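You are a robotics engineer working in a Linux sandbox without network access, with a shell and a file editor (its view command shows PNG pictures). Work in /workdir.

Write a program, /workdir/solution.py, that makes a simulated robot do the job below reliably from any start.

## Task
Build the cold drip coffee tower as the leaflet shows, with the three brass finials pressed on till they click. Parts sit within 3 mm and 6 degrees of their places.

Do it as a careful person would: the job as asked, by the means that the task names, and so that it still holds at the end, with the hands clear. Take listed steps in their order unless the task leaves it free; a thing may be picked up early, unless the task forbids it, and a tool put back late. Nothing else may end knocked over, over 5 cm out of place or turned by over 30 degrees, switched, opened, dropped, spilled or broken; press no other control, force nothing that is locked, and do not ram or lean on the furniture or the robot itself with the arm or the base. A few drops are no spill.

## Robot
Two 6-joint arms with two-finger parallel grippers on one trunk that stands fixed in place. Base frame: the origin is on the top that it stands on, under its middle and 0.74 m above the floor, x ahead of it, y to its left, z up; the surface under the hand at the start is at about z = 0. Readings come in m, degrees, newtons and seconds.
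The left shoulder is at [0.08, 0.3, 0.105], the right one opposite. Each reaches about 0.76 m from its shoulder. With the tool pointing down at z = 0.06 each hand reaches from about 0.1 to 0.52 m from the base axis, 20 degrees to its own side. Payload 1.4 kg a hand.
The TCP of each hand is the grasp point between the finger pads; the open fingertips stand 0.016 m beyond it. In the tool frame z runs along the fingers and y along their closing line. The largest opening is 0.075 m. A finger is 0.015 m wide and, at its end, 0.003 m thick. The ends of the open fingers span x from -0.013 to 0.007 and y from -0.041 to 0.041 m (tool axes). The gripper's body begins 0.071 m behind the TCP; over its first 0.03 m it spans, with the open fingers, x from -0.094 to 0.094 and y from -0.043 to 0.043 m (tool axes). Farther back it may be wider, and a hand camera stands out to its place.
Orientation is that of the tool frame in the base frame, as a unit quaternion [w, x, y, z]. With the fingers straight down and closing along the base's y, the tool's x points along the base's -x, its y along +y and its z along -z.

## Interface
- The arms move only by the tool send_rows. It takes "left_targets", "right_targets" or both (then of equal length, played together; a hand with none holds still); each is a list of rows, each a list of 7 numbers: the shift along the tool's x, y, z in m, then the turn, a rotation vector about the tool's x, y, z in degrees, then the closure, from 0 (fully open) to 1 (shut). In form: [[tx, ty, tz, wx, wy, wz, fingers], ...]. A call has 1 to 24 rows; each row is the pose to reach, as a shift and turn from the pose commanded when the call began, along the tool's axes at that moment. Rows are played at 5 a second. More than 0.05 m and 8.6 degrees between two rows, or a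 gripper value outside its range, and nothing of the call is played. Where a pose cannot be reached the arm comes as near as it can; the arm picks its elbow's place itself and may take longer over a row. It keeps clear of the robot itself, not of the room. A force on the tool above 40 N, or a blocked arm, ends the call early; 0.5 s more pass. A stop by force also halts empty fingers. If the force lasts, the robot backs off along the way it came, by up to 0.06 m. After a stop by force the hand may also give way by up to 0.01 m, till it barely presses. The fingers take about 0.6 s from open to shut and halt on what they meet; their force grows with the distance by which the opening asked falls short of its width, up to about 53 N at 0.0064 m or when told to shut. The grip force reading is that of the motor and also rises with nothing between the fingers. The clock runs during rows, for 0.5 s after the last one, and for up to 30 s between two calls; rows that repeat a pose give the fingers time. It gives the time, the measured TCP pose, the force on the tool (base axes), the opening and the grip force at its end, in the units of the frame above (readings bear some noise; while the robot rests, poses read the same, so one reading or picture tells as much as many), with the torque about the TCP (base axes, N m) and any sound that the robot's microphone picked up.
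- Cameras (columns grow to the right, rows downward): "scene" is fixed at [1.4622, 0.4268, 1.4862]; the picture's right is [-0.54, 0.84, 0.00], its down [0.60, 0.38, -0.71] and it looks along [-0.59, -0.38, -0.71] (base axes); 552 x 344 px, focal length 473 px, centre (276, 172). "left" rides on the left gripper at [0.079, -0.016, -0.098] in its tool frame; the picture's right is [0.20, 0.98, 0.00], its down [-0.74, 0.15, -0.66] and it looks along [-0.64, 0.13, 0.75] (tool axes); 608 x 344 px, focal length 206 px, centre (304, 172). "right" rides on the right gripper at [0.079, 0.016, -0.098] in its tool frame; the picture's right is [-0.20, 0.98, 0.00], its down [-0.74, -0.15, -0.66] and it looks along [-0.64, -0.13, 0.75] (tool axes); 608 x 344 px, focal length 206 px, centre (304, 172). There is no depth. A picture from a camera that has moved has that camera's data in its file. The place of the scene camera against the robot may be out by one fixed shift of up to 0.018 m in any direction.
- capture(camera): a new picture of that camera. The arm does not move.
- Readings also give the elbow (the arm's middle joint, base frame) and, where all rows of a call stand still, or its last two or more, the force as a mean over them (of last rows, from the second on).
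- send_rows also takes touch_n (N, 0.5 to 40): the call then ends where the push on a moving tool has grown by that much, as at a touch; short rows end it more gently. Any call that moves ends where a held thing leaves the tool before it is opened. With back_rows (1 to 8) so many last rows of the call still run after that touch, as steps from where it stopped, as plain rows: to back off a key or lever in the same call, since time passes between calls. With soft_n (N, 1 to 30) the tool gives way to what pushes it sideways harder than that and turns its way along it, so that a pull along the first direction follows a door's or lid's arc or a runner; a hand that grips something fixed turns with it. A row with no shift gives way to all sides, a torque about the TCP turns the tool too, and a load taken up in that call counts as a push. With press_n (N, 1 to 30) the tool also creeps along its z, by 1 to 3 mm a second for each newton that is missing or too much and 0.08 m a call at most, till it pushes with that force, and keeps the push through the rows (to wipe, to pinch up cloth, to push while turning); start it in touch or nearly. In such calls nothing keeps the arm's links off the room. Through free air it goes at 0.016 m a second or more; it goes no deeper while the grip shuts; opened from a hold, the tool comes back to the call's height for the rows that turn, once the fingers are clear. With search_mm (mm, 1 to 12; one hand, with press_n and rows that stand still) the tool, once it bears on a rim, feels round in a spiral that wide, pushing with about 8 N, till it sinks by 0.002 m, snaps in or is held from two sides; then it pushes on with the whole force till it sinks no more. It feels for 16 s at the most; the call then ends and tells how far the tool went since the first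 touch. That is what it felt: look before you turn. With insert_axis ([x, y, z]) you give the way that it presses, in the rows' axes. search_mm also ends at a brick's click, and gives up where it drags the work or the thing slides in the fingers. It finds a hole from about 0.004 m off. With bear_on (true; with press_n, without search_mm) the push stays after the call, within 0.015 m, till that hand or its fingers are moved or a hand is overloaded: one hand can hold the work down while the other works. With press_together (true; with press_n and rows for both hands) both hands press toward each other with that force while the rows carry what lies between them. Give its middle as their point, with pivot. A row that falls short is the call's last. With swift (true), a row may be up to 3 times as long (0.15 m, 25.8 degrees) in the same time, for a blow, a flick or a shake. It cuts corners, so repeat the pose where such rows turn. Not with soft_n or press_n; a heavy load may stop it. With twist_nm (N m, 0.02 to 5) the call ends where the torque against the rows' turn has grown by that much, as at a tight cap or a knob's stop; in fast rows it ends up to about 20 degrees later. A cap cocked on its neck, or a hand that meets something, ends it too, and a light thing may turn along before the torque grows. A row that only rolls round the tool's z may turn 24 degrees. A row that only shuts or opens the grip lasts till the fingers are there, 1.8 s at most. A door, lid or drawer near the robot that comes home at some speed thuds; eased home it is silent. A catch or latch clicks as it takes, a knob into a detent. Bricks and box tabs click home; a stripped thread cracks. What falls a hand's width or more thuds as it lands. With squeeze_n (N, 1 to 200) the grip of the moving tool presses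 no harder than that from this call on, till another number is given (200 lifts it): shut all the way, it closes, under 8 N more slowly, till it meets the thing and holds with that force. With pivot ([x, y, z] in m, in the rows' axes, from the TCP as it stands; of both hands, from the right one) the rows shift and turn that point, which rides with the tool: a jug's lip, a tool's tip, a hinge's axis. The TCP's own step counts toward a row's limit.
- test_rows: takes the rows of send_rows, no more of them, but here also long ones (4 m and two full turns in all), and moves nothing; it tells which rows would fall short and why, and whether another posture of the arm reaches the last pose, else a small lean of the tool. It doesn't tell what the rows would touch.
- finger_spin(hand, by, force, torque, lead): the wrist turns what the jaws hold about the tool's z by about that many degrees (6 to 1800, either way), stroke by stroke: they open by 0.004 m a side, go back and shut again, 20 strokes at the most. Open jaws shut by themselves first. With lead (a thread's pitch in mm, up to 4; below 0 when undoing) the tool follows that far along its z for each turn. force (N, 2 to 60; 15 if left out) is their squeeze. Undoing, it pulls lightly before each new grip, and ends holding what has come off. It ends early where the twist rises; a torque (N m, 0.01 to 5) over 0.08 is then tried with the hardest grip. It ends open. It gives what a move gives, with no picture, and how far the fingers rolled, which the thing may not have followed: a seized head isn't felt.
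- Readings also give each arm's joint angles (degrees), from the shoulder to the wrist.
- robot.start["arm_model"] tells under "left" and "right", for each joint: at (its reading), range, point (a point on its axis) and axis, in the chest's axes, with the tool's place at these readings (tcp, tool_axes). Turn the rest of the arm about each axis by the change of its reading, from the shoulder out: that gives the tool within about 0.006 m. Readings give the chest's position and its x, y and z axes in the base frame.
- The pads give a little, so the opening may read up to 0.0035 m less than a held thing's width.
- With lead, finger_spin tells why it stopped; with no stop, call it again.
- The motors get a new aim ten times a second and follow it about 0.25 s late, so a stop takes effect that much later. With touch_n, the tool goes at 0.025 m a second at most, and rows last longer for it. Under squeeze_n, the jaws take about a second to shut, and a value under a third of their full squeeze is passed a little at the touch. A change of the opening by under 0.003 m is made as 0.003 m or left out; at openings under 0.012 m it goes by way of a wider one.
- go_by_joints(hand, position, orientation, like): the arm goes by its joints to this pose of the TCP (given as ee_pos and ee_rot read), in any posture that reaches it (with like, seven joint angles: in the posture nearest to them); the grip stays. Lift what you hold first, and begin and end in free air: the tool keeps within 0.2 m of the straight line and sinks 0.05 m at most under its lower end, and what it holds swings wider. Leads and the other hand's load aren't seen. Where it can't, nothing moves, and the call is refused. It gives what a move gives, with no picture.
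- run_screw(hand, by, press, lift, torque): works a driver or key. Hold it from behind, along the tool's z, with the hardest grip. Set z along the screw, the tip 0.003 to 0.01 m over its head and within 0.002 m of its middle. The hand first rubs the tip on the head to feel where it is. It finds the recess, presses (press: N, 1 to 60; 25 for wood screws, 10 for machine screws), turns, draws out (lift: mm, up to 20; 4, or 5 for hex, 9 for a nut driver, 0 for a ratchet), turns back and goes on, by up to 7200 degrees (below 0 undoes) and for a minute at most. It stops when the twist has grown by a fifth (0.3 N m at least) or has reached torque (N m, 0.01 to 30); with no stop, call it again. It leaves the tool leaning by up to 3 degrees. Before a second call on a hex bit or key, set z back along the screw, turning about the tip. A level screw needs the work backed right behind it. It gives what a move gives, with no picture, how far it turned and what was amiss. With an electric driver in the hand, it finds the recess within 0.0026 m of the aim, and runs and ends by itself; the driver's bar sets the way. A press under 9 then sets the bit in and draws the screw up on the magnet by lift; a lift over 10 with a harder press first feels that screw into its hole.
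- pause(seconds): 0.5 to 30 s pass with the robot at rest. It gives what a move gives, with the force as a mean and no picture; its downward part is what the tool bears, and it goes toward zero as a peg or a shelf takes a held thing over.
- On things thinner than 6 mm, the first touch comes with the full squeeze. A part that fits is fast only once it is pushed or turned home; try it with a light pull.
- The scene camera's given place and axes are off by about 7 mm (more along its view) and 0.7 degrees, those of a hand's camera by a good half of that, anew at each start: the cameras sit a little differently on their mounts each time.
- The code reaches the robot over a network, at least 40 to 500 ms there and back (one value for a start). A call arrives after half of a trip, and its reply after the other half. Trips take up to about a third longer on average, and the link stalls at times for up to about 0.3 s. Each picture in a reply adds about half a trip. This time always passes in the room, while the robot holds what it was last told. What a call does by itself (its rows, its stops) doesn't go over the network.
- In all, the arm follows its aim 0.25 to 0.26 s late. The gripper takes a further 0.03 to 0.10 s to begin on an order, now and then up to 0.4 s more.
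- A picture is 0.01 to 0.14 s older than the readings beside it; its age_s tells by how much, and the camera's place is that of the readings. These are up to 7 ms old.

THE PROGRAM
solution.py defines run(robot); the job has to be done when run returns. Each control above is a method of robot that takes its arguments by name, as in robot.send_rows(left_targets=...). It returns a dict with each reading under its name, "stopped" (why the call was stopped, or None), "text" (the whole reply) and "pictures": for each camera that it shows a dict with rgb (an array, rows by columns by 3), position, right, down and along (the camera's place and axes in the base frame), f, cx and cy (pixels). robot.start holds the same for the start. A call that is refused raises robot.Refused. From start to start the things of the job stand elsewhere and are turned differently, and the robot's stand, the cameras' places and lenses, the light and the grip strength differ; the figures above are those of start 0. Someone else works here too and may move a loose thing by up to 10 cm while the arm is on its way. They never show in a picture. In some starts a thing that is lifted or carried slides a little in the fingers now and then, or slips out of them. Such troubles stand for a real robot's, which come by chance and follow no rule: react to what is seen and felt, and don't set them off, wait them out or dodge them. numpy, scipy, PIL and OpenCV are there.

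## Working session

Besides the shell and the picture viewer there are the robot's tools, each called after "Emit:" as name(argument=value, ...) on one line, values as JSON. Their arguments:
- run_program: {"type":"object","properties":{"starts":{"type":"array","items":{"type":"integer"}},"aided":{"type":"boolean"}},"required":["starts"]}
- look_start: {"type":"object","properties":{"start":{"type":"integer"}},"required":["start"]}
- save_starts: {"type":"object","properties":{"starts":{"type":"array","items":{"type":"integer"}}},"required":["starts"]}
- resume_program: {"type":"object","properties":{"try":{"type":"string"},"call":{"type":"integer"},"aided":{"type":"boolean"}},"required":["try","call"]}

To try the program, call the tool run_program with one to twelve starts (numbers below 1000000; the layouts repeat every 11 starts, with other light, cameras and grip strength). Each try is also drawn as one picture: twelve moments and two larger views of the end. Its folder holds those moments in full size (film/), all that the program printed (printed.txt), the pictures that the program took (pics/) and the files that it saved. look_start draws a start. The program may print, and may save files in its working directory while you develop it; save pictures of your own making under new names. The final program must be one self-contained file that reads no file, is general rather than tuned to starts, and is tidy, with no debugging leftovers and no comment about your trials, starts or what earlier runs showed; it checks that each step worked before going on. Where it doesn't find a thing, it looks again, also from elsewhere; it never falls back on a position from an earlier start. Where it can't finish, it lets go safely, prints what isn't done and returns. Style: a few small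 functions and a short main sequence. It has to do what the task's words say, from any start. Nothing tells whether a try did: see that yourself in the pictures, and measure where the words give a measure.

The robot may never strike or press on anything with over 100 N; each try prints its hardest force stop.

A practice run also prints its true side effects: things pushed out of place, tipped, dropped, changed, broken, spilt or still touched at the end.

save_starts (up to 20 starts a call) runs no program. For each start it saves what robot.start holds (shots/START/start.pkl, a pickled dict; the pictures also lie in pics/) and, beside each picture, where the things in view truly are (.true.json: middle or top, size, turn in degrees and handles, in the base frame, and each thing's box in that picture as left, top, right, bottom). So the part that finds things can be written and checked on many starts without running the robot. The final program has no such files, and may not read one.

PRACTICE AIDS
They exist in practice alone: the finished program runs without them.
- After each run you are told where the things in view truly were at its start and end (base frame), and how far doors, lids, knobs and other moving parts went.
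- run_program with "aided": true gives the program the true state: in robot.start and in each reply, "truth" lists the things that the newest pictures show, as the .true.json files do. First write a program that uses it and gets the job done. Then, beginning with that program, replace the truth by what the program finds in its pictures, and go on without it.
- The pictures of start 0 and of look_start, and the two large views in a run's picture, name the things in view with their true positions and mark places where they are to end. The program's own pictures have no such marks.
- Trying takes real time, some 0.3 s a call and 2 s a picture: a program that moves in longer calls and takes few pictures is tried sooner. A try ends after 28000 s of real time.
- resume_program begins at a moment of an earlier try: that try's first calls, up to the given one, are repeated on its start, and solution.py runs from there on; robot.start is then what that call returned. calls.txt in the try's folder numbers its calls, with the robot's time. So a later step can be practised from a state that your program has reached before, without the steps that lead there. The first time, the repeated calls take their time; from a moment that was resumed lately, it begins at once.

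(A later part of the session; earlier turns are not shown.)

Emit:
run_program(starts=[112,113,114,115,116,117,118,119,120,121,144,155])

```text
start 112: the program ran to its end; ended at 1277 s after 807 calls; force stops 0; side effects: none; picture: runs/069_start112/film.png
truly, at the start (base frame, m): tower base middle [0.298, -0.283, 0.012], turned 87.0 degrees; drip dish middle [0.414, -0.106, 0.008], turned 89.0 degrees; small carafe middle [0.306, -0.13, 0.044], turned 101.0 degrees; white funnel middle [0.128, -0.193, 0.012], turned 62.0 degrees; pale post middle [0.226, -0.615, 0.091], turned 105.0 degrees; dark post middle [0.239, -0.663, 0.091], turned 105.0 degrees; pale post middle [0.177, -0.628, 0.091], turned 105.0 degrees; dark post middle [0.19, -0.676, 0.091], turned 105.0 degrees; pale post middle [0.129, -0.641, 0.091], turned 105.0 degrees; dark post middle [0.142, -0.689, 0.091], turned 105.0 degrees; tower shelf middle [0.386, -0.496, 0.006], turned 87.0 degrees; tower shelf middle [0.208, -0.475, 0.006], turned 90.0 degrees; coffee cylinder middle [0.445, -0.005, 0.048], turned 103.0 degrees; steel filter middle [0.318, -0.013, 0.031], turned 68.0 degrees; red spreader middle [0.201, 0.007, 0.01], turned 98.0 degrees; water globe middle [0.405, 0.136, 0.049], turned 75.0 degrees
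truly, at the end (base frame, m): tower base middle [0.298, -0.283, 0.012], turned 87.0 degrees; drip dish middle [0.315, -0.283, 0.027], turned 55.0 degrees; small carafe middle [0.314, -0.285, 0.066], turned 60.0 degrees; pale post middle [0.345, -0.345, 0.093], turned 84.0 degrees; dark post middle [0.345, -0.345, 0.23], turned -94.0 degrees; dark post middle [0.353, -0.228, 0.23], turned -92.0 degrees; pale post middle [0.352, -0.228, 0.093], turned -80.0 degrees; tower shelf middle [0.299, -0.283, 0.282], turned 87.0 degrees; tower shelf middle [0.299, -0.283, 0.155], turned 86.0 degrees; coffee cylinder middle [0.315, -0.285, 0.189], turned 73.0 degrees; steel filter middle [0.315, -0.284, 0.196], turned 21.0 degrees; red spreader middle [0.315, -0.284, 0.239], turned 33.0 degrees; water globe middle [0.315, -0.285, 0.321], turned 10.0 degrees; globe lid middle [0.315, -0.286, 0.372], turned 53.0 degrees; drip needle middle [0.315, -0.286, 0.338], turned -172.0 degrees; brass finial middle [0.345, -0.345, 0.302], turned -163.0 degrees
carafe: the carafe is not where it was
The tower is built.

start 113: the program ran to its end; ended at 1446 s after 837 calls; force stops 0; side effects: none; picture: runs/069_start113/film.png
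truly, at the start (base frame, m): tower base middle [0.24, -0.267, 0.012], turned 101.0 degrees; drip dish middle [0.398, -0.137, 0.008], turned 84.0 degrees; small carafe middle [0.294, -0.092, 0.044], turned 98.0 degrees; white funnel middle [0.183, -0.113, 0.012], turned 79.0 degrees; pale post middle [0.359, -0.615, 0.091], turned 86.0 degrees; dark post middle [0.356, -0.664, 0.091], turned 86.0 degrees; pale post middle [0.31, -0.611, 0.091], turned 86.0 degrees; dark post middle [0.306, -0.661, 0.091], turned 86.0 degrees; pale post middle [0.26, -0.607, 0.091], turned 86.0 degrees; dark post middle [0.256, -0.657, 0.091], turned 86.0 degrees; tower shelf middle [0.411, -0.471, 0.006], turned 96.0 degrees; tower shelf middle [0.217, -0.481, 0.006], turned 90.0 degrees; coffee cylinder middle [0.391, 0.05, 0.048], turned 94.0 degrees; steel filter middle [0.298, 0.016, 0.031], turned 107.0 degrees; red spreader middle [0.146, 0.017, 0.01], turned 101.0 degrees; water globe middle [0.4, 0.15, 0.049], turned 82.0 degrees
truly, at the end (base frame, m): tower base middle [0.279, -0.289, 0.012], turned 124.0 degrees; drip dish middle [0.294, -0.279, 0.027], turned 58.0 degrees; small carafe middle [0.293, -0.28, 0.066], turned 56.0 degrees; pale post middle [0.354, -0.309, 0.093], turned 125.0 degrees; dark post middle [0.237, -0.317, 0.23], turned 140.0 degrees; pale post middle [0.237, -0.318, 0.093], turned 170.0 degrees; dark post middle [0.288, -0.212, 0.23], turned 111.0 degrees; dark post middle [0.354, -0.309, 0.23], turned 109.0 degrees; tower shelf middle [0.279, -0.289, 0.282], turned 124.0 degrees; tower shelf middle [0.279, -0.289, 0.155], turned 124.0 degrees; coffee cylinder middle [0.293, -0.279, 0.189], turned 57.0 degrees; steel filter middle [0.293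, -0.278, 0.196], turned 64.0 degrees; red spreader middle [0.294, -0.279, 0.239], turned -46.0 degrees; water globe middle [0.292, -0.28, 0.321], turned 41.0 degrees; globe lid middle [0.292, -0.279, 0.372], turned -50.0 degrees; drip needle middle [0.292, -0.279, 0.338], turned 157.0 degrees
globe: the globe is not where it was
The tower is built.

start 114: the program ran to its end; ended at 1697 s after 1027 calls; force stops 0; side effects: none; picture: runs/069_start114/film.png
truly, at the start (base frame, m): tower base middle [0.253, -0.288, 0.012], turned 87.0 degrees; drip dish middle [0.451, -0.189, 0.008], turned 92.0 degrees; small carafe middle [0.277, -0.106, 0.044], turned 70.0 degrees; white funnel middle [0.159, -0.109, 0.012], turned 74.0 degrees; pale post middle [0.243, -0.641, 0.091], turned 96.0 degrees; dark post middle [0.248, -0.691, 0.091], turned 96.0 degrees; pale post middle [0.193, -0.646, 0.091], turned 96.0 degrees; dark post middle [0.198, -0.696, 0.091], turned 96.0 degrees; pale post middle [0.144, -0.651, 0.091], turned 96.0 degrees; dark post middle [0.148, -0.701, 0.091], turned 96.0 degrees; tower shelf middle [0.397, -0.514, 0.006], turned 84.0 degrees; tower shelf middle [0.19, -0.507, 0.006], turned 91.0 degrees; coffee cylinder middle [0.443, -0.058, 0.048], turned 75.0 degrees; steel filter middle [0.297, 0.019, 0.031], turned 65.0 degrees; red spreader middle [0.191, 0.018, 0.01], turned 71.0 degrees; water globe middle [0.408, 0.143, 0.049], turned 69.0 degrees
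truly, at the end (base frame, m): tower base middle [0.281, -0.274, 0.012], turned 65.0 degrees; drip dish middle [0.297, -0.282, 0.027], turned 67.0 degrees; small carafe middle [0.297, -0.281, 0.066], turned 32.0 degrees; pale post middle [0.303, -0.349, 0.093], turned 90.0 degrees; dark post middle [0.303, -0.349, 0.23], turned -98.0 degrees; dark post middle [0.352, -0.242, 0.23], turned -110.0 degrees; pale post middle [0.352, -0.242, 0.093], turned 113.0 degrees; dark post middle [0.235, -0.254, 0.23], turned -114.0 degrees; tower shelf middle [0.281, -0.275, 0.282], turned 66.0 degrees; tower shelf middle [0.298, -0.299, 0.155], turned -174.0 degrees; coffee cylinder middle [0.296, -0.282, 0.189], turned 57.0 degrees; steel filter middle [0.294, -0.282, 0.196], turned 15.0 degrees; red spreader middle [0.295, -0.281, 0.239], turned 0.0 degrees; water globe middle [0.296, -0.281, 0.321], turned 11.0 degrees; globe lid middle [0.295, -0.281, 0.372], turned 5.0 degrees; drip needle middle [0.295, -0.281, 0.338], turned -166.0 degrees
dark post 1: the dark post does not go in
The tower is built.

start 115: the program ran to its end; ended at 1345 s after 814 calls; force stops 0; side effects: none; picture: runs/069_start115/film.png
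truly, at the start (base frame, m): tower base middle [0.231, -0.28, 0.012], turned 100.0 degrees; drip dish middle [0.335, -0.112, 0.008], turned 84.0 degrees; white funnel middle [0.003, -0.172, 0.012], turned 61.0 degrees; pale post middle [0.164, -0.597, 0.091], turned 92.0 degrees; dark post middle [0.166, -0.647, 0.091], turned 92.0 degrees; pale post middle [0.114, -0.599, 0.091], turned 92.0 degrees; dark post middle [0.116, -0.649, 0.091], turned 92.0 degrees; pale post middle [0.064, -0.6, 0.091], turned 92.0 degrees; dark post middle [0.066, -0.65, 0.091], turned 92.0 degrees; tower shelf middle [0.299, -0.496, 0.006], turned 87.0 degrees; tower shelf middle [0.108, -0.475, 0.006], turned 90.0 degrees; coffee cylinder middle [0.314, -0.013, 0.048], turned 93.0 degrees; steel filter middle [0.21, 0.017, 0.031], turned 78.0 degrees; red spreader middle [0.1, -0.004, 0.01], turned 118.0 degrees; water globe middle [0.325, 0.098, 0.049], turned 62.0 degrees; globe lid middle [0.105, 0.079, 0.009], turned 90.0 degrees
truly, at the end (base frame, m): tower base middle [0.277, -0.275, 0.012], turned 100.0 degrees; drip dish middle [0.294, -0.271, 0.027], turned 48.0 degrees; small carafe middle [0.293, -0.272, 0.066], turned 48.0 degrees; pale post middle [0.336, -0.325, 0.093], turned 144.0 degrees; dark post middle [0.336, -0.325, 0.23], turned -79.0 degrees; pale post middle [0.317, -0.208, 0.093], turned 144.0 degrees; dark post middle [0.316, -0.208, 0.23], turned -80.0 degrees; pale post middle [0.226, -0.284, 0.093], turned -140.0 degrees; dark post middle [0.226, -0.283, 0.23], turned -108.0 degrees; tower shelf middle [0.276, -0.275, 0.282], turned 100.0 degrees; tower shelf middle [0.304, -0.285, 0.155], turned -140.0 degrees; coffee cylinder middle [0.293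, -0.272, 0.189], turned 57.0 degrees; steel filter middle [0.295, -0.272, 0.196], turned 28.0 degrees; red spreader middle [0.293, -0.271, 0.239], turned -39.0 degrees; water globe middle [0.294, -0.272, 0.321], turned 12.0 degrees; globe lid middle [0.293, -0.273, 0.372], turned -64.0 degrees
The tower is built.

start 116: the program ran to its end; ended at 1484 s after 760 calls; force stops 0; side effects: none; picture: runs/069_start116/film.png
truly, at the start (base frame, m): tower base middle [0.305, -0.274, 0.012], turned 92.0 degrees; drip dish middle [0.394, -0.122, 0.008], turned 94.0 degrees; small carafe middle [0.291, -0.117, 0.044], turned 73.0 degrees; white funnel middle [0.199, -0.107, 0.012], turned 81.0 degrees; pale post middle [0.268, -0.6, 0.091], turned 92.0 degrees; dark post middle [0.27, -0.65, 0.091], turned 92.0 degrees; pale post middle [0.218, -0.602, 0.091], turned 92.0 degrees; dark post middle [0.22, -0.652, 0.091], turned 92.0 degrees; pale post middle [0.168, -0.604, 0.091], turned 92.0 degrees; dark post middle [0.17, -0.654, 0.091], turned 92.0 degrees; tower shelf middle [0.396, -0.493, 0.006], turned 93.0 degrees; tower shelf middle [0.184, -0.465, 0.006], turned 90.0 degrees; coffee cylinder middle [0.416, -0.024, 0.048], turned 101.0 degrees; steel filter middle [0.333, 0.008, 0.031], turned 97.0 degrees; red spreader middle [0.155, 0.013, 0.01], turned 110.0 degrees; water globe middle [0.395, 0.108, 0.049], turned 114.0 degrees
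truly, at the end (base frame, m): tower base middle [0.305, -0.274, 0.012], turned 92.0 degrees; drip dish middle [0.321, -0.273, 0.027], turned 63.0 degrees; small carafe middle [0.32, -0.274, 0.066], turned 32.0 degrees; pale post middle [0.358, -0.331, 0.093], turned 138.0 degrees; dark post middle [0.254, -0.277, 0.23], turned 155.0 degrees; pale post middle [0.254, -0.277, 0.093], turned 151.0 degrees; dark post middle [0.358, -0.331, 0.23], turned 123.0 degrees; tower shelf middle [0.305, -0.274, 0.282], turned 93.0 degrees; tower shelf middle [0.331, -0.288, 0.155], turned -147.0 degrees; coffee cylinder middle [0.321, -0.274, 0.189], turned 59.0 degrees; steel filter middle [0.322, -0.274, 0.196], turned 56.0 degrees; red spreader middle [0.322, -0.274, 0.239], turned -56.0 degrees; water globe middle [0.322, -0.274, 0.321], turned 56.0 degrees; globe lid middle [0.321, -0.274, 0.372], turned 33.0 degrees; drip needle middle [0.321, -0.274, 0.338], turned 178.0 degrees; brass finial middle [0.358, -0.331, 0.302], turned -161.0 degrees
The tower is built.

start 117: the program ran to its end; ended at 1280 s after 831 calls; force stops 0; side effects: none; picture: runs/069_start117/film.png
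truly, at the start (base frame, m): tower base middle [0.26, -0.216, 0.012], turned 96.0 degrees; drip dish middle [0.404, -0.051, 0.008], turned 74.0 degrees; small carafe middle [0.438, -0.177, 0.044], turned 86.0 degrees; white funnel middle [0.19, -0.057, 0.012], turned 87.0 degrees; pale post middle [0.305, -0.578, 0.091], turned 120.0 degrees; dark post middle [0.33, -0.621, 0.091], turned 120.0 degrees; pale post middle [0.262, -0.603, 0.091], turned 120.0 degrees; dark post middle [0.287, -0.646, 0.091], turned 120.0 degrees; pale post middle [0.219, -0.628, 0.091], turned 120.0 degrees; dark post middle [0.244, -0.671, 0.091], turned 120.0 degrees; tower shelf middle [0.447, -0.346, 0.006], turned 83.0 degrees; tower shelf middle [0.226, -0.43, 0.006], turned 97.0 degrees; coffee cylinder middle [0.488, 0.07, 0.048], turned 94.0 degrees; steel filter middle [0.371, 0.051, 0.031], turned 117.0 degrees; red spreader middle [0.27, 0.026, 0.01], turned 60.0 degrees; water globe middle [0.47, 0.159, 0.049], turned 88.0 degrees
truly, at the end (base frame, m): tower base middle [0.259, -0.212, 0.012], turned 73.0 degrees; drip dish middle [0.276, -0.216, 0.027], turned 27.0 degrees; small carafe middle [0.274, -0.217, 0.066], turned 99.0 degrees; pale post middle [0.291, -0.283, 0.093], turned 120.0 degrees; dark post middle [0.29, -0.283, 0.23], turned -90.0 degrees; pale post middle [0.21, -0.197, 0.093], turned -106.0 degrees; dark post middle [0.325, -0.171, 0.23], turned -102.0 degrees; pale post middle [0.325, -0.171, 0.093], turned 118.0 degrees; dark post middle [0.21, -0.197, 0.23], turned -106.0 degrees; tower shelf middle [0.287, -0.206, 0.282], turned -47.0 degrees; tower shelf middle [0.279, -0.233, 0.155], turned -167.0 degrees; coffee cylinder middle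 [0.274, -0.218, 0.189], turned 78.0 degrees; steel filter middle [0.275, -0.218, 0.196], turned 101.0 degrees; water globe middle [0.274, -0.217, 0.321], turned 116.0 degrees; globe lid middle [0.273, -0.217, 0.372], turned 27.0 degrees; drip needle middle [0.274, -0.217, 0.338], turned -141.0 degrees
upper shelf: the shelf has slid in the fingers
upper shelf: the shelf needs another hold
The tower is built.

start 118: the program ran to its end; ended at 2477 s after 991 calls; force stops 0; side effects: tower finial2 on the floor; picture: runs/069_start118/film.png
truly, at the start (base frame, m): tower base middle [0.245, -0.266, 0.012], turned 95.0 degrees; drip dish middle [0.429, -0.214, 0.008], turned 107.0 degrees; small carafe middle [0.274, -0.114, 0.044], turned 106.0 degrees; white funnel middle [0.111, -0.158, 0.012], turned 81.0 degrees; pale post middle [0.354, -0.635, 0.091], turned 78.0 degrees; dark post middle [0.344, -0.684, 0.091], turned 78.0 degrees; pale post middle [0.305, -0.625, 0.091], turned 78.0 degrees; dark post middle [0.295, -0.673, 0.091], turned 78.0 degrees; pale post middle [0.257, -0.614, 0.091], turned 78.0 degrees; dark post middle [0.246, -0.663, 0.091], turned 78.0 degrees; tower shelf middle [0.42, -0.451, 0.006], turned 91.0 degrees; tower shelf middle [0.182, -0.468, 0.006], turned 99.0 degrees; coffee cylinder middle [0.435, -0.042, 0.048], turned 94.0 degrees; steel filter middle [0.319, 0.009, 0.031], turned 86.0 degrees; red spreader middle [0.102, -0.073, 0.01], turned 100.0 degrees; water globe middle [0.373, 0.141, 0.049], turned 112.0 degrees
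truly, at the end (base frame, m): tower base middle [0.276, -0.24, 0.012], turned 75.0 degrees; drip dish middle [0.291, -0.243, 0.027], turned 107.0 degrees; small carafe middle [0.291, -0.243, 0.066], turned 74.0 degrees; pale post middle [0.309, -0.309, 0.093], turned 104.0 degrees; dark post middle [0.226, -0.226, 0.23], turned 166.0 degrees; pale post middle [0.34, -0.196, 0.093], turned 118.0 degrees; dark post middle [0.339, -0.196, 0.23], turned 135.0 degrees; pale post middle [0.226, -0.227, 0.093], turned 150.0 degrees; dark post middle [0.309, -0.309, 0.23], turned 105.0 degrees; tower shelf middle [0.275, -0.24, 0.282], turned 75.0 degrees; tower shelf middle [0.296, -0.26, 0.155], turned -165.0 degrees; coffee cylinder middle [0.292, -0.243, 0.189], turned 80.0 degrees; steel filter middle [0.293, -0.244, 0.196], turned 55.0 degrees; red spreader middle [0.292, -0.244, 0.239], turned -21.0 degrees; water globe middle [0.373, 0.141, 0.049], turned 112.0 degrees; globe lid middle [0.158, 0.077, 0.009], turned 94.0 degrees
finial 3: the part has slipped out of the fingers
finial 3: the finial is not to be found
finial 3: the finial is not to be found
finial 3: the fingers have missed the finial
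finial 3: the finial is not to be found
finial 3: the finial is not to be found
finial 3: the finial is not to be found
finial 3: the fingers have missed the finial
Not done: finial 3, globe, lid, needle

start 119: the program ran to its end; ended at 1306 s after 826 calls; force stops 0; side effects: none; picture: runs/069_start119/film.png
truly, at the start (base frame, m): tower base middle [0.232, -0.283, 0.012], turned 93.0 degrees; drip dish middle [0.286, -0.115, 0.008], turned 79.0 degrees; small carafe middle [0.176, -0.121, 0.044], turned 112.0 degrees; white funnel middle [-0.048, -0.234, 0.012], turned 69.0 degrees; pale post middle [0.249, -0.635, 0.091], turned 100.0 degrees; dark post middle [0.257, -0.684, 0.091], turned 100.0 degrees; pale post middle [0.2, -0.643, 0.091], turned 100.0 degrees; dark post middle [0.208, -0.693, 0.091], turned 100.0 degrees; pale post middle [0.15, -0.652, 0.091], turned 100.0 degrees; dark post middle [0.159, -0.701, 0.091], turned 100.0 degrees; tower shelf middle [0.284, -0.476, 0.006], turned 93.0 degrees; tower shelf middle [0.074, -0.477, 0.006], turned 86.0 degrees; coffee cylinder middle [0.313, 0.005, 0.048], turned 85.0 degrees; steel filter middle [0.198, 0.001, 0.031], turned 101.0 degrees; red spreader middle [0.106, -0.008, 0.01], turned 100.0 degrees; water globe middle [0.316, 0.106, 0.049], turned 82.0 degrees
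truly, at the end (base frame, m): tower base middle [0.28, -0.286, 0.012], turned 93.0 degrees; drip dish middle [0.298, -0.285, 0.027], turned 36.0 degrees; small carafe middle [0.297, -0.285, 0.066], turned 55.0 degrees; pale post middle [0.334, -0.342, 0.093], turned 92.0 degrees; dark post middle [0.334, -0.342, 0.23], turned -86.0 degrees; pale post middle [0.229, -0.289, 0.093], turned 168.0 degrees; dark post middle [0.229, -0.289, 0.23], turned -128.0 degrees; tower shelf middle [0.281, -0.286, 0.282], turned 93.0 degrees; tower shelf middle [0.306, -0.299, 0.155], turned -147.0 degrees; coffee cylinder middle [0.297, -0.286, 0.189], turned 45.0 degrees; steel filter middle [0.298, -0.285, 0.196], turned 44.0 degrees; red spreader middle [0.298, -0.286, 0.239], turned -65.0 degrees; water globe middle [0.297, -0.285, 0.321], turned 27.0 degrees; globe lid middle [0.297, -0.285, 0.372], turned -103.0 degrees; drip needle middle [0.296, -0.285, 0.338], turned -166.0 degrees; brass finial middle [0.334, -0.342, 0.302], turned -158.0 degrees
The tower is built.

start 120: the program ran to its end; ended at 1209 s after 777 calls; force stops 0; side effects: none; picture: runs/069_start120/film.png
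truly, at the start (base frame, m): tower base middle [0.307, -0.285, 0.012], turned 95.0 degrees; drip dish middle [0.412, -0.109, 0.008], turned 98.0 degrees; small carafe middle [0.292, -0.085, 0.044], turned 90.0 degrees; white funnel middle [0.135, -0.096, 0.012], turned 68.0 degrees; pale post middle [0.28, -0.614, 0.091], turned 104.0 degrees; dark post middle [0.291, -0.663, 0.091], turned 104.0 degrees; pale post middle [0.231, -0.626, 0.091], turned 104.0 degrees; dark post middle [0.243, -0.674, 0.091], turned 104.0 degrees; pale post middle [0.182, -0.638, 0.091], turned 104.0 degrees; dark post middle [0.194, -0.686, 0.091], turned 104.0 degrees; tower shelf middle [0.404, -0.485, 0.006], turned 91.0 degrees; tower shelf middle [0.13, -0.473, 0.006], turned 89.0 degrees; coffee cylinder middle [0.388, -0.008, 0.048], turned 86.0 degrees; water globe middle [0.351, 0.139, 0.049], turned 90.0 degrees; globe lid middle [0.214, 0.128, 0.009], turned 87.0 degrees; drip needle middle [0.148, -0.699, 0.065], turned 104.0 degrees
truly, at the end (base frame, m): tower base middle [0.307, -0.285, 0.012], turned 95.0 degrees; drip dish middle [0.323, -0.284, 0.027], turned 56.0 degrees; small carafe middle [0.324, -0.284, 0.066], turned 53.0 degrees; pale post middle [0.363, -0.339, 0.093], turned 142.0 degrees; dark post middle [0.363, -0.34, 0.23], turned -83.0 degrees; pale post middle [0.353, -0.222, 0.093], turned 141.0 degrees; dark post middle [0.352, -0.222, 0.23], turned -84.0 degrees; pale post middle [0.257, -0.29, 0.093], turned -174.0 degrees; dark post middle [0.257, -0.291, 0.23], turned -130.0 degrees; tower shelf middle [0.308, -0.286, 0.282], turned 95.0 degrees; tower shelf middle [0.334, -0.298, 0.155], turned -145.0 degrees; coffee cylinder middle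 [0.324, -0.284, 0.189], turned 49.0 degrees; steel filter middle [0.325, -0.285, 0.196], turned 45.0 degrees; red spreader middle [0.324, -0.284, 0.239], turned 1.0 degrees; water globe middle [0.325, -0.286, 0.321], turned 36.0 degrees; globe lid middle [0.324, -0.286, 0.372], turned 17.0 degrees
finial 2: the finial is not where it was
The tower is built.

start 121: the program ran to its end; ended at 1443 s after 798 calls; force stops 0; side effects: none; picture: runs/069_start121/film.png
truly, at the start (base frame, m): tower base middle [0.26, -0.222, 0.012], turned 88.0 degrees; drip dish middle [0.482, -0.194, 0.008], turned 124.0 degrees; small carafe middle [0.336, -0.058, 0.044], turned 60.0 degrees; white funnel middle [0.221, -0.066, 0.012], turned 111.0 degrees; pale post middle [0.345, -0.621, 0.091], turned 77.0 degrees; dark post middle [0.334, -0.67, 0.091], turned 77.0 degrees; pale post middle [0.297, -0.61, 0.091], turned 77.0 degrees; dark post middle [0.285, -0.659, 0.091], turned 77.0 degrees; pale post middle [0.248, -0.599, 0.091], turned 77.0 degrees; dark post middle [0.237, -0.647, 0.091], turned 77.0 degrees; tower shelf middle [0.448, -0.403, 0.006], turned 79.0 degrees; tower shelf middle [0.228, -0.442, 0.006], turned 87.0 degrees; coffee cylinder middle [0.463, -0.049, 0.048], turned 75.0 degrees; steel filter middle [0.334, 0.062, 0.031], turned 105.0 degrees; red spreader middle [0.189, 0.04, 0.01], turned 107.0 degrees; water globe middle [0.433, 0.149, 0.049], turned 73.0 degrees
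truly, at the end (base frame, m): tower base middle [0.318, -0.22, 0.012], turned 88.0 degrees; drip dish middle [0.335, -0.221, 0.027], turned 122.0 degrees; small carafe middle [0.335, -0.22, 0.066], turned 29.0 degrees; pale post middle [0.367, -0.28, 0.093], turned 132.0 degrees; dark post middle [0.267, -0.218, 0.23], turned 162.0 degrees; pale post middle [0.267, -0.218, 0.093], turned 177.0 degrees; dark post middle [0.37, -0.162, 0.23], turned 148.0 degrees; pale post middle [0.37, -0.163, 0.093], turned 133.0 degrees; dark post middle [0.367, -0.28, 0.23], turned 118.0 degrees; tower shelf middle [0.318, -0.22, 0.282], turned 88.0 degrees; tower shelf middle [0.342, -0.235, 0.155], turned -152.0 degrees; coffee cylinder middle [0.333, -0.22, 0.189], turned 59.0 degrees; steel filter middle [0.334, -0.219, 0.196], turned 73.0 degrees; red spreader middle [0.334, -0.219, 0.239], turned 44.0 degrees; water globe middle [0.334, -0.219, 0.321], turned 57.0 degrees; globe lid middle [0.333, -0.219, 0.372], turned 60.0 degrees
drip dish: the base is not where it was
The tower is built.

start 144: the program ran to its end; ended at 1432 s after 790 calls; force stops 0; side effects: none; picture: runs/069_start144/film.png
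truly, at the start (base frame, m): tower base middle [0.219, -0.272, 0.012], turned 81.0 degrees; drip dish middle [0.428, -0.171, 0.008], turned 99.0 degrees; white funnel middle [0.204, -0.096, 0.012], turned 115.0 degrees; pale post middle [0.241, -0.617, 0.091], turned 99.0 degrees; dark post middle [0.249, -0.667, 0.091], turned 99.0 degrees; pale post middle [0.191, -0.625, 0.091], turned 99.0 degrees; dark post middle [0.199, -0.675, 0.091], turned 99.0 degrees; pale post middle [0.142, -0.633, 0.091], turned 99.0 degrees; dark post middle [0.15, -0.683, 0.091], turned 99.0 degrees; tower shelf middle [0.403, -0.516, 0.006], turned 101.0 degrees; tower shelf middle [0.165, -0.475, 0.006], turned 93.0 degrees; coffee cylinder middle [0.436, 0.003, 0.048], turned 103.0 degrees; steel filter middle [0.335, 0.007, 0.031], turned 76.0 degrees; water globe middle [0.397, 0.11, 0.049], turned 104.0 degrees; globe lid middle [0.193, 0.134, 0.009], turned 58.0 degrees; drip needle middle [0.103, -0.691, 0.065], turned 99.0 degrees
truly, at the end (base frame, m): tower base middle [0.248, -0.258, 0.012], turned 62.0 degrees; drip dish middle [0.263, -0.266, 0.027], turned 88.0 degrees; small carafe middle [0.263, -0.266, 0.066], turned 46.0 degrees; white funnel middle [0.263, -0.265, 0.114], turned 72.0 degrees; pale post middle [0.265, -0.334, 0.093], turned 92.0 degrees; dark post middle [0.265, -0.334, 0.23], turned -118.0 degrees; pale post middle [0.203, -0.234, 0.093], turned 162.0 degrees; dark post middle [0.32, -0.231, 0.23], turned -118.0 degrees; pale post middle [0.32, -0.23, 0.093], turned 106.0 degrees; dark post middle [0.202, -0.235, 0.23], turned -116.0 degrees; tower shelf middle [0.263, -0.283, 0.282], turned -178.0 degrees; tower shelf middle [0.247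, -0.258, 0.155], turned 62.0 degrees; coffee cylinder middle [0.262, -0.267, 0.189], turned 77.0 degrees; steel filter middle [0.262, -0.266, 0.196], turned 49.0 degrees; red spreader middle [0.262, -0.267, 0.239], turned 28.0 degrees; water globe middle [0.397, 0.11, 0.049], turned 104.0 degrees
finial 3: out of reach
finial 3: the finial needs another hold
finial 3: the finial needs another hold
finial 3: the finial needs another hold
finial 3: the finial needs another hold
finial 3: the finial needs another hold
finial 3: the finial needs another hold
finial 3: the finial needs another hold
Not done: finial 3, globe, lid, needle

start 155: the program ran to its end; ended at 1590 s after 819 calls; force stops 0; side effects: none; picture: runs/069_start155/film.png
truly, at the start (base frame, m): tower base middle [0.219, -0.272, 0.012], turned 81.0 degrees; drip dish middle [0.428, -0.171, 0.008], turned 99.0 degrees; pale post middle [0.241, -0.617, 0.091], turned 99.0 degrees; dark post middle [0.249, -0.667, 0.091], turned 99.0 degrees; pale post middle [0.191, -0.625, 0.091], turned 99.0 degrees; dark post middle [0.199, -0.675, 0.091], turned 99.0 degrees; pale post middle [0.142, -0.633, 0.091], turned 99.0 degrees; dark post middle [0.15, -0.683, 0.091], turned 99.0 degrees; tower shelf middle [0.403, -0.516, 0.006], turned 101.0 degrees; tower shelf middle [0.165, -0.475, 0.006], turned 93.0 degrees; coffee cylinder middle [0.436, 0.003, 0.048], turned 103.0 degrees; steel filter middle [0.335, 0.007, 0.031], turned 76.0 degrees; red spreader middle [0.189, 0.018, 0.01], turned 89.0 degrees; water globe middle [0.397, 0.11, 0.049], turned 104.0 degrees; globe lid middle [0.193, 0.134, 0.009], turned 58.0 degrees; drip needle middle [0.103, -0.691,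 0.065], turned 99.0 degrees
truly, at the end (base frame, m): tower base middle [0.257, -0.253, 0.012], turned 62.0 degrees; drip dish middle [0.271, -0.26, 0.027], turned 69.0 degrees; small carafe middle [0.272, -0.26, 0.066], turned 48.0 degrees; pale post middle [0.274, -0.329, 0.093], turned 107.0 degrees; dark post middle [0.274, -0.329, 0.23], turned -119.0 degrees; pale post middle [0.329, -0.225, 0.093], turned 106.0 degrees; dark post middle [0.329, -0.225, 0.23], turned -119.0 degrees; dark post middle [0.212, -0.229, 0.23], turned -103.0 degrees; tower shelf middle [0.272, -0.277, 0.282], turned -178.0 degrees; tower shelf middle [0.272, -0.278, 0.155], turned -178.0 degrees; coffee cylinder middle [0.272, -0.261, 0.189], turned 76.0 degrees; steel filter middle [0.273, -0.261, 0.196], turned 50.0 degrees; water globe middle [0.271, -0.26, 0.321], turned 61.0 degrees; globe lid middle [0.27, -0.259, 0.372], turned 1.0 degrees; drip needle middle [0.27, -0.259, 0.338], turned -152.0 degrees; brass finial middle [0.274, -0.329, 0.302], turned 175.0 degrees
drip dish: the drip dish is not where it was
The tower is built.
```

```bash
cd /workdir; ls; ls src dev; wc -l src/*; ls runs | tail -30
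```

```text
__pycache__
dev
pics
runs
say.txt
shots
solution.py
src
start0
v
dev:
a1.py
a10.py
a11.py
a12.py
a13.py
a14.py
a2.py
a3.py
a4.py
a5.py
a6.py
a7.py
a8.py
a9.py
base0.py
bench.py
bias.py
bl.py
c1.py
c2.py
c3.py
cam.py
cam2.py
ctr.py
cv.py
dry.py
dry2.py
e1.py
e2.py
e3.py
e4.py
e5.py
e6.py
ed.py
ends.py
err.py
err2.py
f1.py
fake.py
fell.py
final.py
final_v1.py
first.py
go.py
hov.py
kin.py
kreg.py
lag.py
lf.py
lf2.py
lf3.py
lib.py
lids.py
lifts.py
lk.py
lk2.py
lock.py
meas.py
mk.sh
mont.py
moved.py
n1.py
n2.py
n3.py
prof.py
pv.py
r2.py
reach.py
rect.py
refind.py
refind2.py
reobs.py
rep.py
s1.py
s2.py
s3.py
s4.py
shadow.py
shapefit.py
shares.py
show.py
slid.py
slide.py
st.py
sur.py
sur2.py
sur3.py
sv.py
t1.py
t2.py
t3.py
t4.py
t5.py
t6.py
t7.py
t8.py
t9.py
vis0.py
why.py
wrap.py

src:
p1_frames.py
p2_shapes.py
p3_belief.py
p4_vision.py
p5_scene.py
p6_motion.py
p7_finding.py
p8_skills.py
p9_main.py
   154 src/p1_frames.py
   174 src/p2_shapes.py
   220 src/p3_belief.py
   221 src/p4_vision.py
   214 src/p5_scene.py
   151 src/p6_motion.py
   250 src/p7_finding.py
   493 src/p8_skills.py
   172 src/p9_main.py
  2049 total
059_start100
060_start104
060_start105
060_start106
060_start107
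060_start108
060_start109
060_start110
060_start111
060_start122
060_start133
062_start111
063_start111
064_start111
065_start111
066_start111
067_start111
068_start111
069_start112
069_start113
069_start114
069_start115
069_start116
069_start117
069_start118
069_start119
069_start120
069_start121
069_start144
069_start155
```

```bash
cd /workdir; cat src/p9*
```

```text
# ---------------------------------------------------------------- the job

# What goes on what; in millimetres, the height of its foot over that of its holder, and how deep it engages.
Step = collections.namedtuple('Step', 'name kind on hole height depth')
STEPS = [
    Step('drip dish', 'drip dish', 'base', None, 19, 5),
    Step('carafe', 'carafe', 'drip dish', None, 3, 13),
    Step('funnel', 'funnel', 'carafe', None, 80, 8),
    *[Step(f'pale post {hole + 1}', 'pale post', 'base', hole, 10, 14) for hole in range(3)],
    Step('lower shelf', 'shelf', 'base', None, 149, 26),
    Step('coffee cylinder', 'coffee cylinder', 'lower shelf', None, -8, 20),
    Step('filter', 'filter', 'coffee cylinder', None, 24, 71),
    Step('spreader', 'spreader', 'coffee cylinder', None, 89, 6),
    *[Step(f'dark post {hole + 1}', 'dark post', 'lower shelf', hole, 12, 14) for hole in range(3)],
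    Step('upper shelf', 'shelf', 'lower shelf', None, 127, 22),
    *[Step(f'finial {hole + 1}', 'finial', 'upper shelf', hole, 12, 10) for hole in range(3)],
    Step('globe', 'globe', 'upper shelf', None, -4, 16),
    Step('lid', 'lid', 'globe', None, 92, 6),
    Step('needle', 'needle', 'lid', None, -87, 104),
]


class Seat:
    """The place where a part belongs, riding on its holder."""

    def __init__(self, kind, holder, offset, depth):
        self.kind, self.holder, self.offset, self.depth = kind, holder, offset, depth
        # How much too high a seated part may seem; a post's height in the fingers is the hardest to see.
        self.slack = 0.008 if 'post' in kind else np.clip(depth / 2, 0.003, 0.0055)

    @property
    def pose(self):
        return self.holder.pose @ self.offset

    @property
    def mouth(self):
        return (self.pose @ shift(z=self.depth))[:3, 3]

    def holds(self, part, height):
        """Whether a part is in the seat, and not beside it, down to about this height."""
        off = misfit(part, self)
        return off[2] < height + self.slack and norm(off[:2]) < 0.0036 + 2 * norm(doubt(part, self))


def roomier(scene, base):
    """A pose close to the base's own, and clear of other things, in which the arm is least cramped as it builds."""
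    x, y, angle = np.mgrid[-0.045:0.046:0.005, -0.045:0.046:0.005, -24:25:4].reshape(3, -1)
    moved = np.hypot(x, y) + 0.0003 * abs(angle)
    poses, moved = (shift(x, y) @ base.pose @ turn('z', angle))[moved < 0.046], moved[moved < 0.046]
    reach = norm((poses[:, None] @ [np.eye(4), *HOLES])[..., :2, 3] - SHOULDER, axis=-1)
    gap = np.concatenate([scene.gap(base, some) for some in np.array_split(poses, 50)])
    merit = np.minimum(reach[:, 1:].min(1), 0.19) + 0.5 * np.minimum(reach[:, 0], 0.235) - 0.15 * moved
    return poses[np.argmax(merit - 2 * np.maximum(0.02 - gap, 0))]


def drag(scene, base, goal):
    """Takes the base by the web on its leading side and draws it over the table."""
    arm = scene.worker = scene.arms['right']
    space, start, options = open_space(scene, arm, 'base', base), base.pose, []
    for spin, side, tilt in itertools.product(spins('base'), (90, -90), GRIPS['base'].tilts):
        hold = spin @ grasp('base', side, tilt)
        ease = space.ease(np.array([[shift(z=z) @ pose @ hold for pose in (start, goal) for z in (0, 0.025)]]))[0]
        leading = unit(hold[:2, 3]) @ unit((inv(start) @ goal)[:2, 3])
        options.append((min(ease, 1) + 0.3 * leading - 0.005 * tilt - 9 * (ease <= 0), hold))
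    merit, hold = max(options, key=lambda option: option[0])
    say('drag', merit, start[:3, 3], to_twist(inv(start) @ goal))
    take_hold(scene, base, hold)
    for share in np.linspace(0, 1, 2 + int(apart(start, goal) / 0.005))[1:]:
        eased = start @ from_twist(share * to_twist(inv(start) @ goal)) @ shift(z=0.003)
        settle(scene, arm, arm.fingers, eased @ hold, 0.004)
        say('dragging', round(share, 2), (to_twist(inv(goal @ hold) @ arm.pose) * 1000).round(1), arm.reply['right_ft_force'], arm.opening, (arm.command - arm.joints).round(1))
    push(scene, arm, goal[:3, 3], np.zeros(3))
    base.put(scene.belief, goal, spread(6, 0, 0, 6))
    let_go(scene, base)
    shares = observe(scene, base)
    say('dragged', shares.get(base), to_twist(inv(goal) @ base.pose))


def make_room(scene, seat):
    """Draws the base a little away from the right shoulder if need be, and numbers its holes, the nearest last."""
    base = seat.holder
    goal = roomier(scene, base)
    if apart(base.pose, goal) > 0.006:
        if scene.worker.load:
            set_down(scene, seat)
        drag(scene, base, goal)
    base.rest = base.rest @ min(spins('base'), key=lambda spin: norm((base.pose @ spin @ HOLES[2])[:2, 3] - SHOULDER))
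    scene.site = base.pose


def seat_for(scene, step):
    offset = shift(z=step.height * MM) @ (np.eye(4) if step.hole is None else HOLES[step.hole])
    return Seat(step.kind, next(thing for thing in scene.things if thing.built == step.on), offset, step.depth * MM)


def build(scene, step):
    """Puts the step's part in its place, going on from wherever an earlier attempt has left things."""
    seat = seat_for(scene, step)
    parts = [thing for thing in scene.every(step.kind) if not thing.built]
    for thing in [seat.holder, *parts]:
        if not thing.known:
            relocate(scene, thing.root)
    park(scene, scene.arms['left'])
    if step is STEPS[0] and (scene.site is None or apart(seat.holder.pose, scene.site) > 0.02):
        make_room(scene, seat)
    if not scene.worker.load:
        pick(scene, *choose(scene, [part for part in parts if part.hints][:1] or parts, seat))
    part = scene.worker.load
    place(scene, part, seat)
    part.built = step.name


def build_up_to(scene, number):
    """Builds a step, and before it any earlier one whose part has gone missing."""
    for step in STEPS[:number + 1]:
        if not any(thing.built == step.name for thing in scene.things):
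            build(scene, step)


def persist(scene, name, attempts, action, *arguments):
    """Tries an action until it works, drawing the hand back after each failure; returns whether it did."""
    for attempt in range(attempts):
        scene.failures = attempt
        try:
            action(scene, *arguments)
            return True
        except (Trouble, ValueError, scene.robot.Refused) as trouble:
            print(f'{name}: {trouble}')
            say('TROUBLE', name, trouble, _tb.format_exc() if isinstance(trouble, ValueError) else '')
        arm = scene.worker
        arm.loosen(3)
        with contextlib.suppress(Trouble, scene.robot.Refused):
            if not arm.load:
                set_jaws(scene, arm, arm.opening + 0.016 * (arm.closure == 1))
            withdraw(scene)
        if scene.knocks >= 3:
            break
    return False


def empty_hand(scene, step):
    """Lays down what the hand holds or, where that has failed, returns it to its place in the rack."""
    part = scene.worker.load
    if part and scene.failures and part.stocked is not None:
        place(scene, part, Seat(part.kind, scene.every('rack')[0], part.stocked, 0.018))
    elif part:
        set_down(scene, seat_for(scene, step))


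def assemble(scene):
    """Takes the steps in their order for as long as they work; returns what is left undone."""
    undone = []
    for number, step in enumerate(STEPS):
        if any(thing.built == step.name for thing in scene.things): continue  # DEV
        dev_step(scene, number, step)  # DEV
        if not persist(scene, step.name, 8, build_up_to, number):
            persist(scene, 'laying down', 3, empty_hand, step)
            return undone + [later.name for later in STEPS[number:]]
        part = next(thing for thing in scene.things if thing.built == step.name)
        if step.kind == 'finial' and not persist(scene, step.name, 3, press_home, part):
            undone.append('pressing ' + step.name)
    return undone


def run(robot):
    scene = Scene(robot)
    for hand, arm in scene.arms.items():
        View(scene, arm, robot.start['pictures'][hand]).fit(arm.fingers)
    undone = assemble(scene) if persist(scene, 'survey', 3, survey) else [step.name for step in STEPS]
    for arm in scene.arms.values():
        persist(scene, 'parking', 3, park, arm)
    print('Not done: ' + ', '.join(undone) if undone else 'The tower is built.')
```

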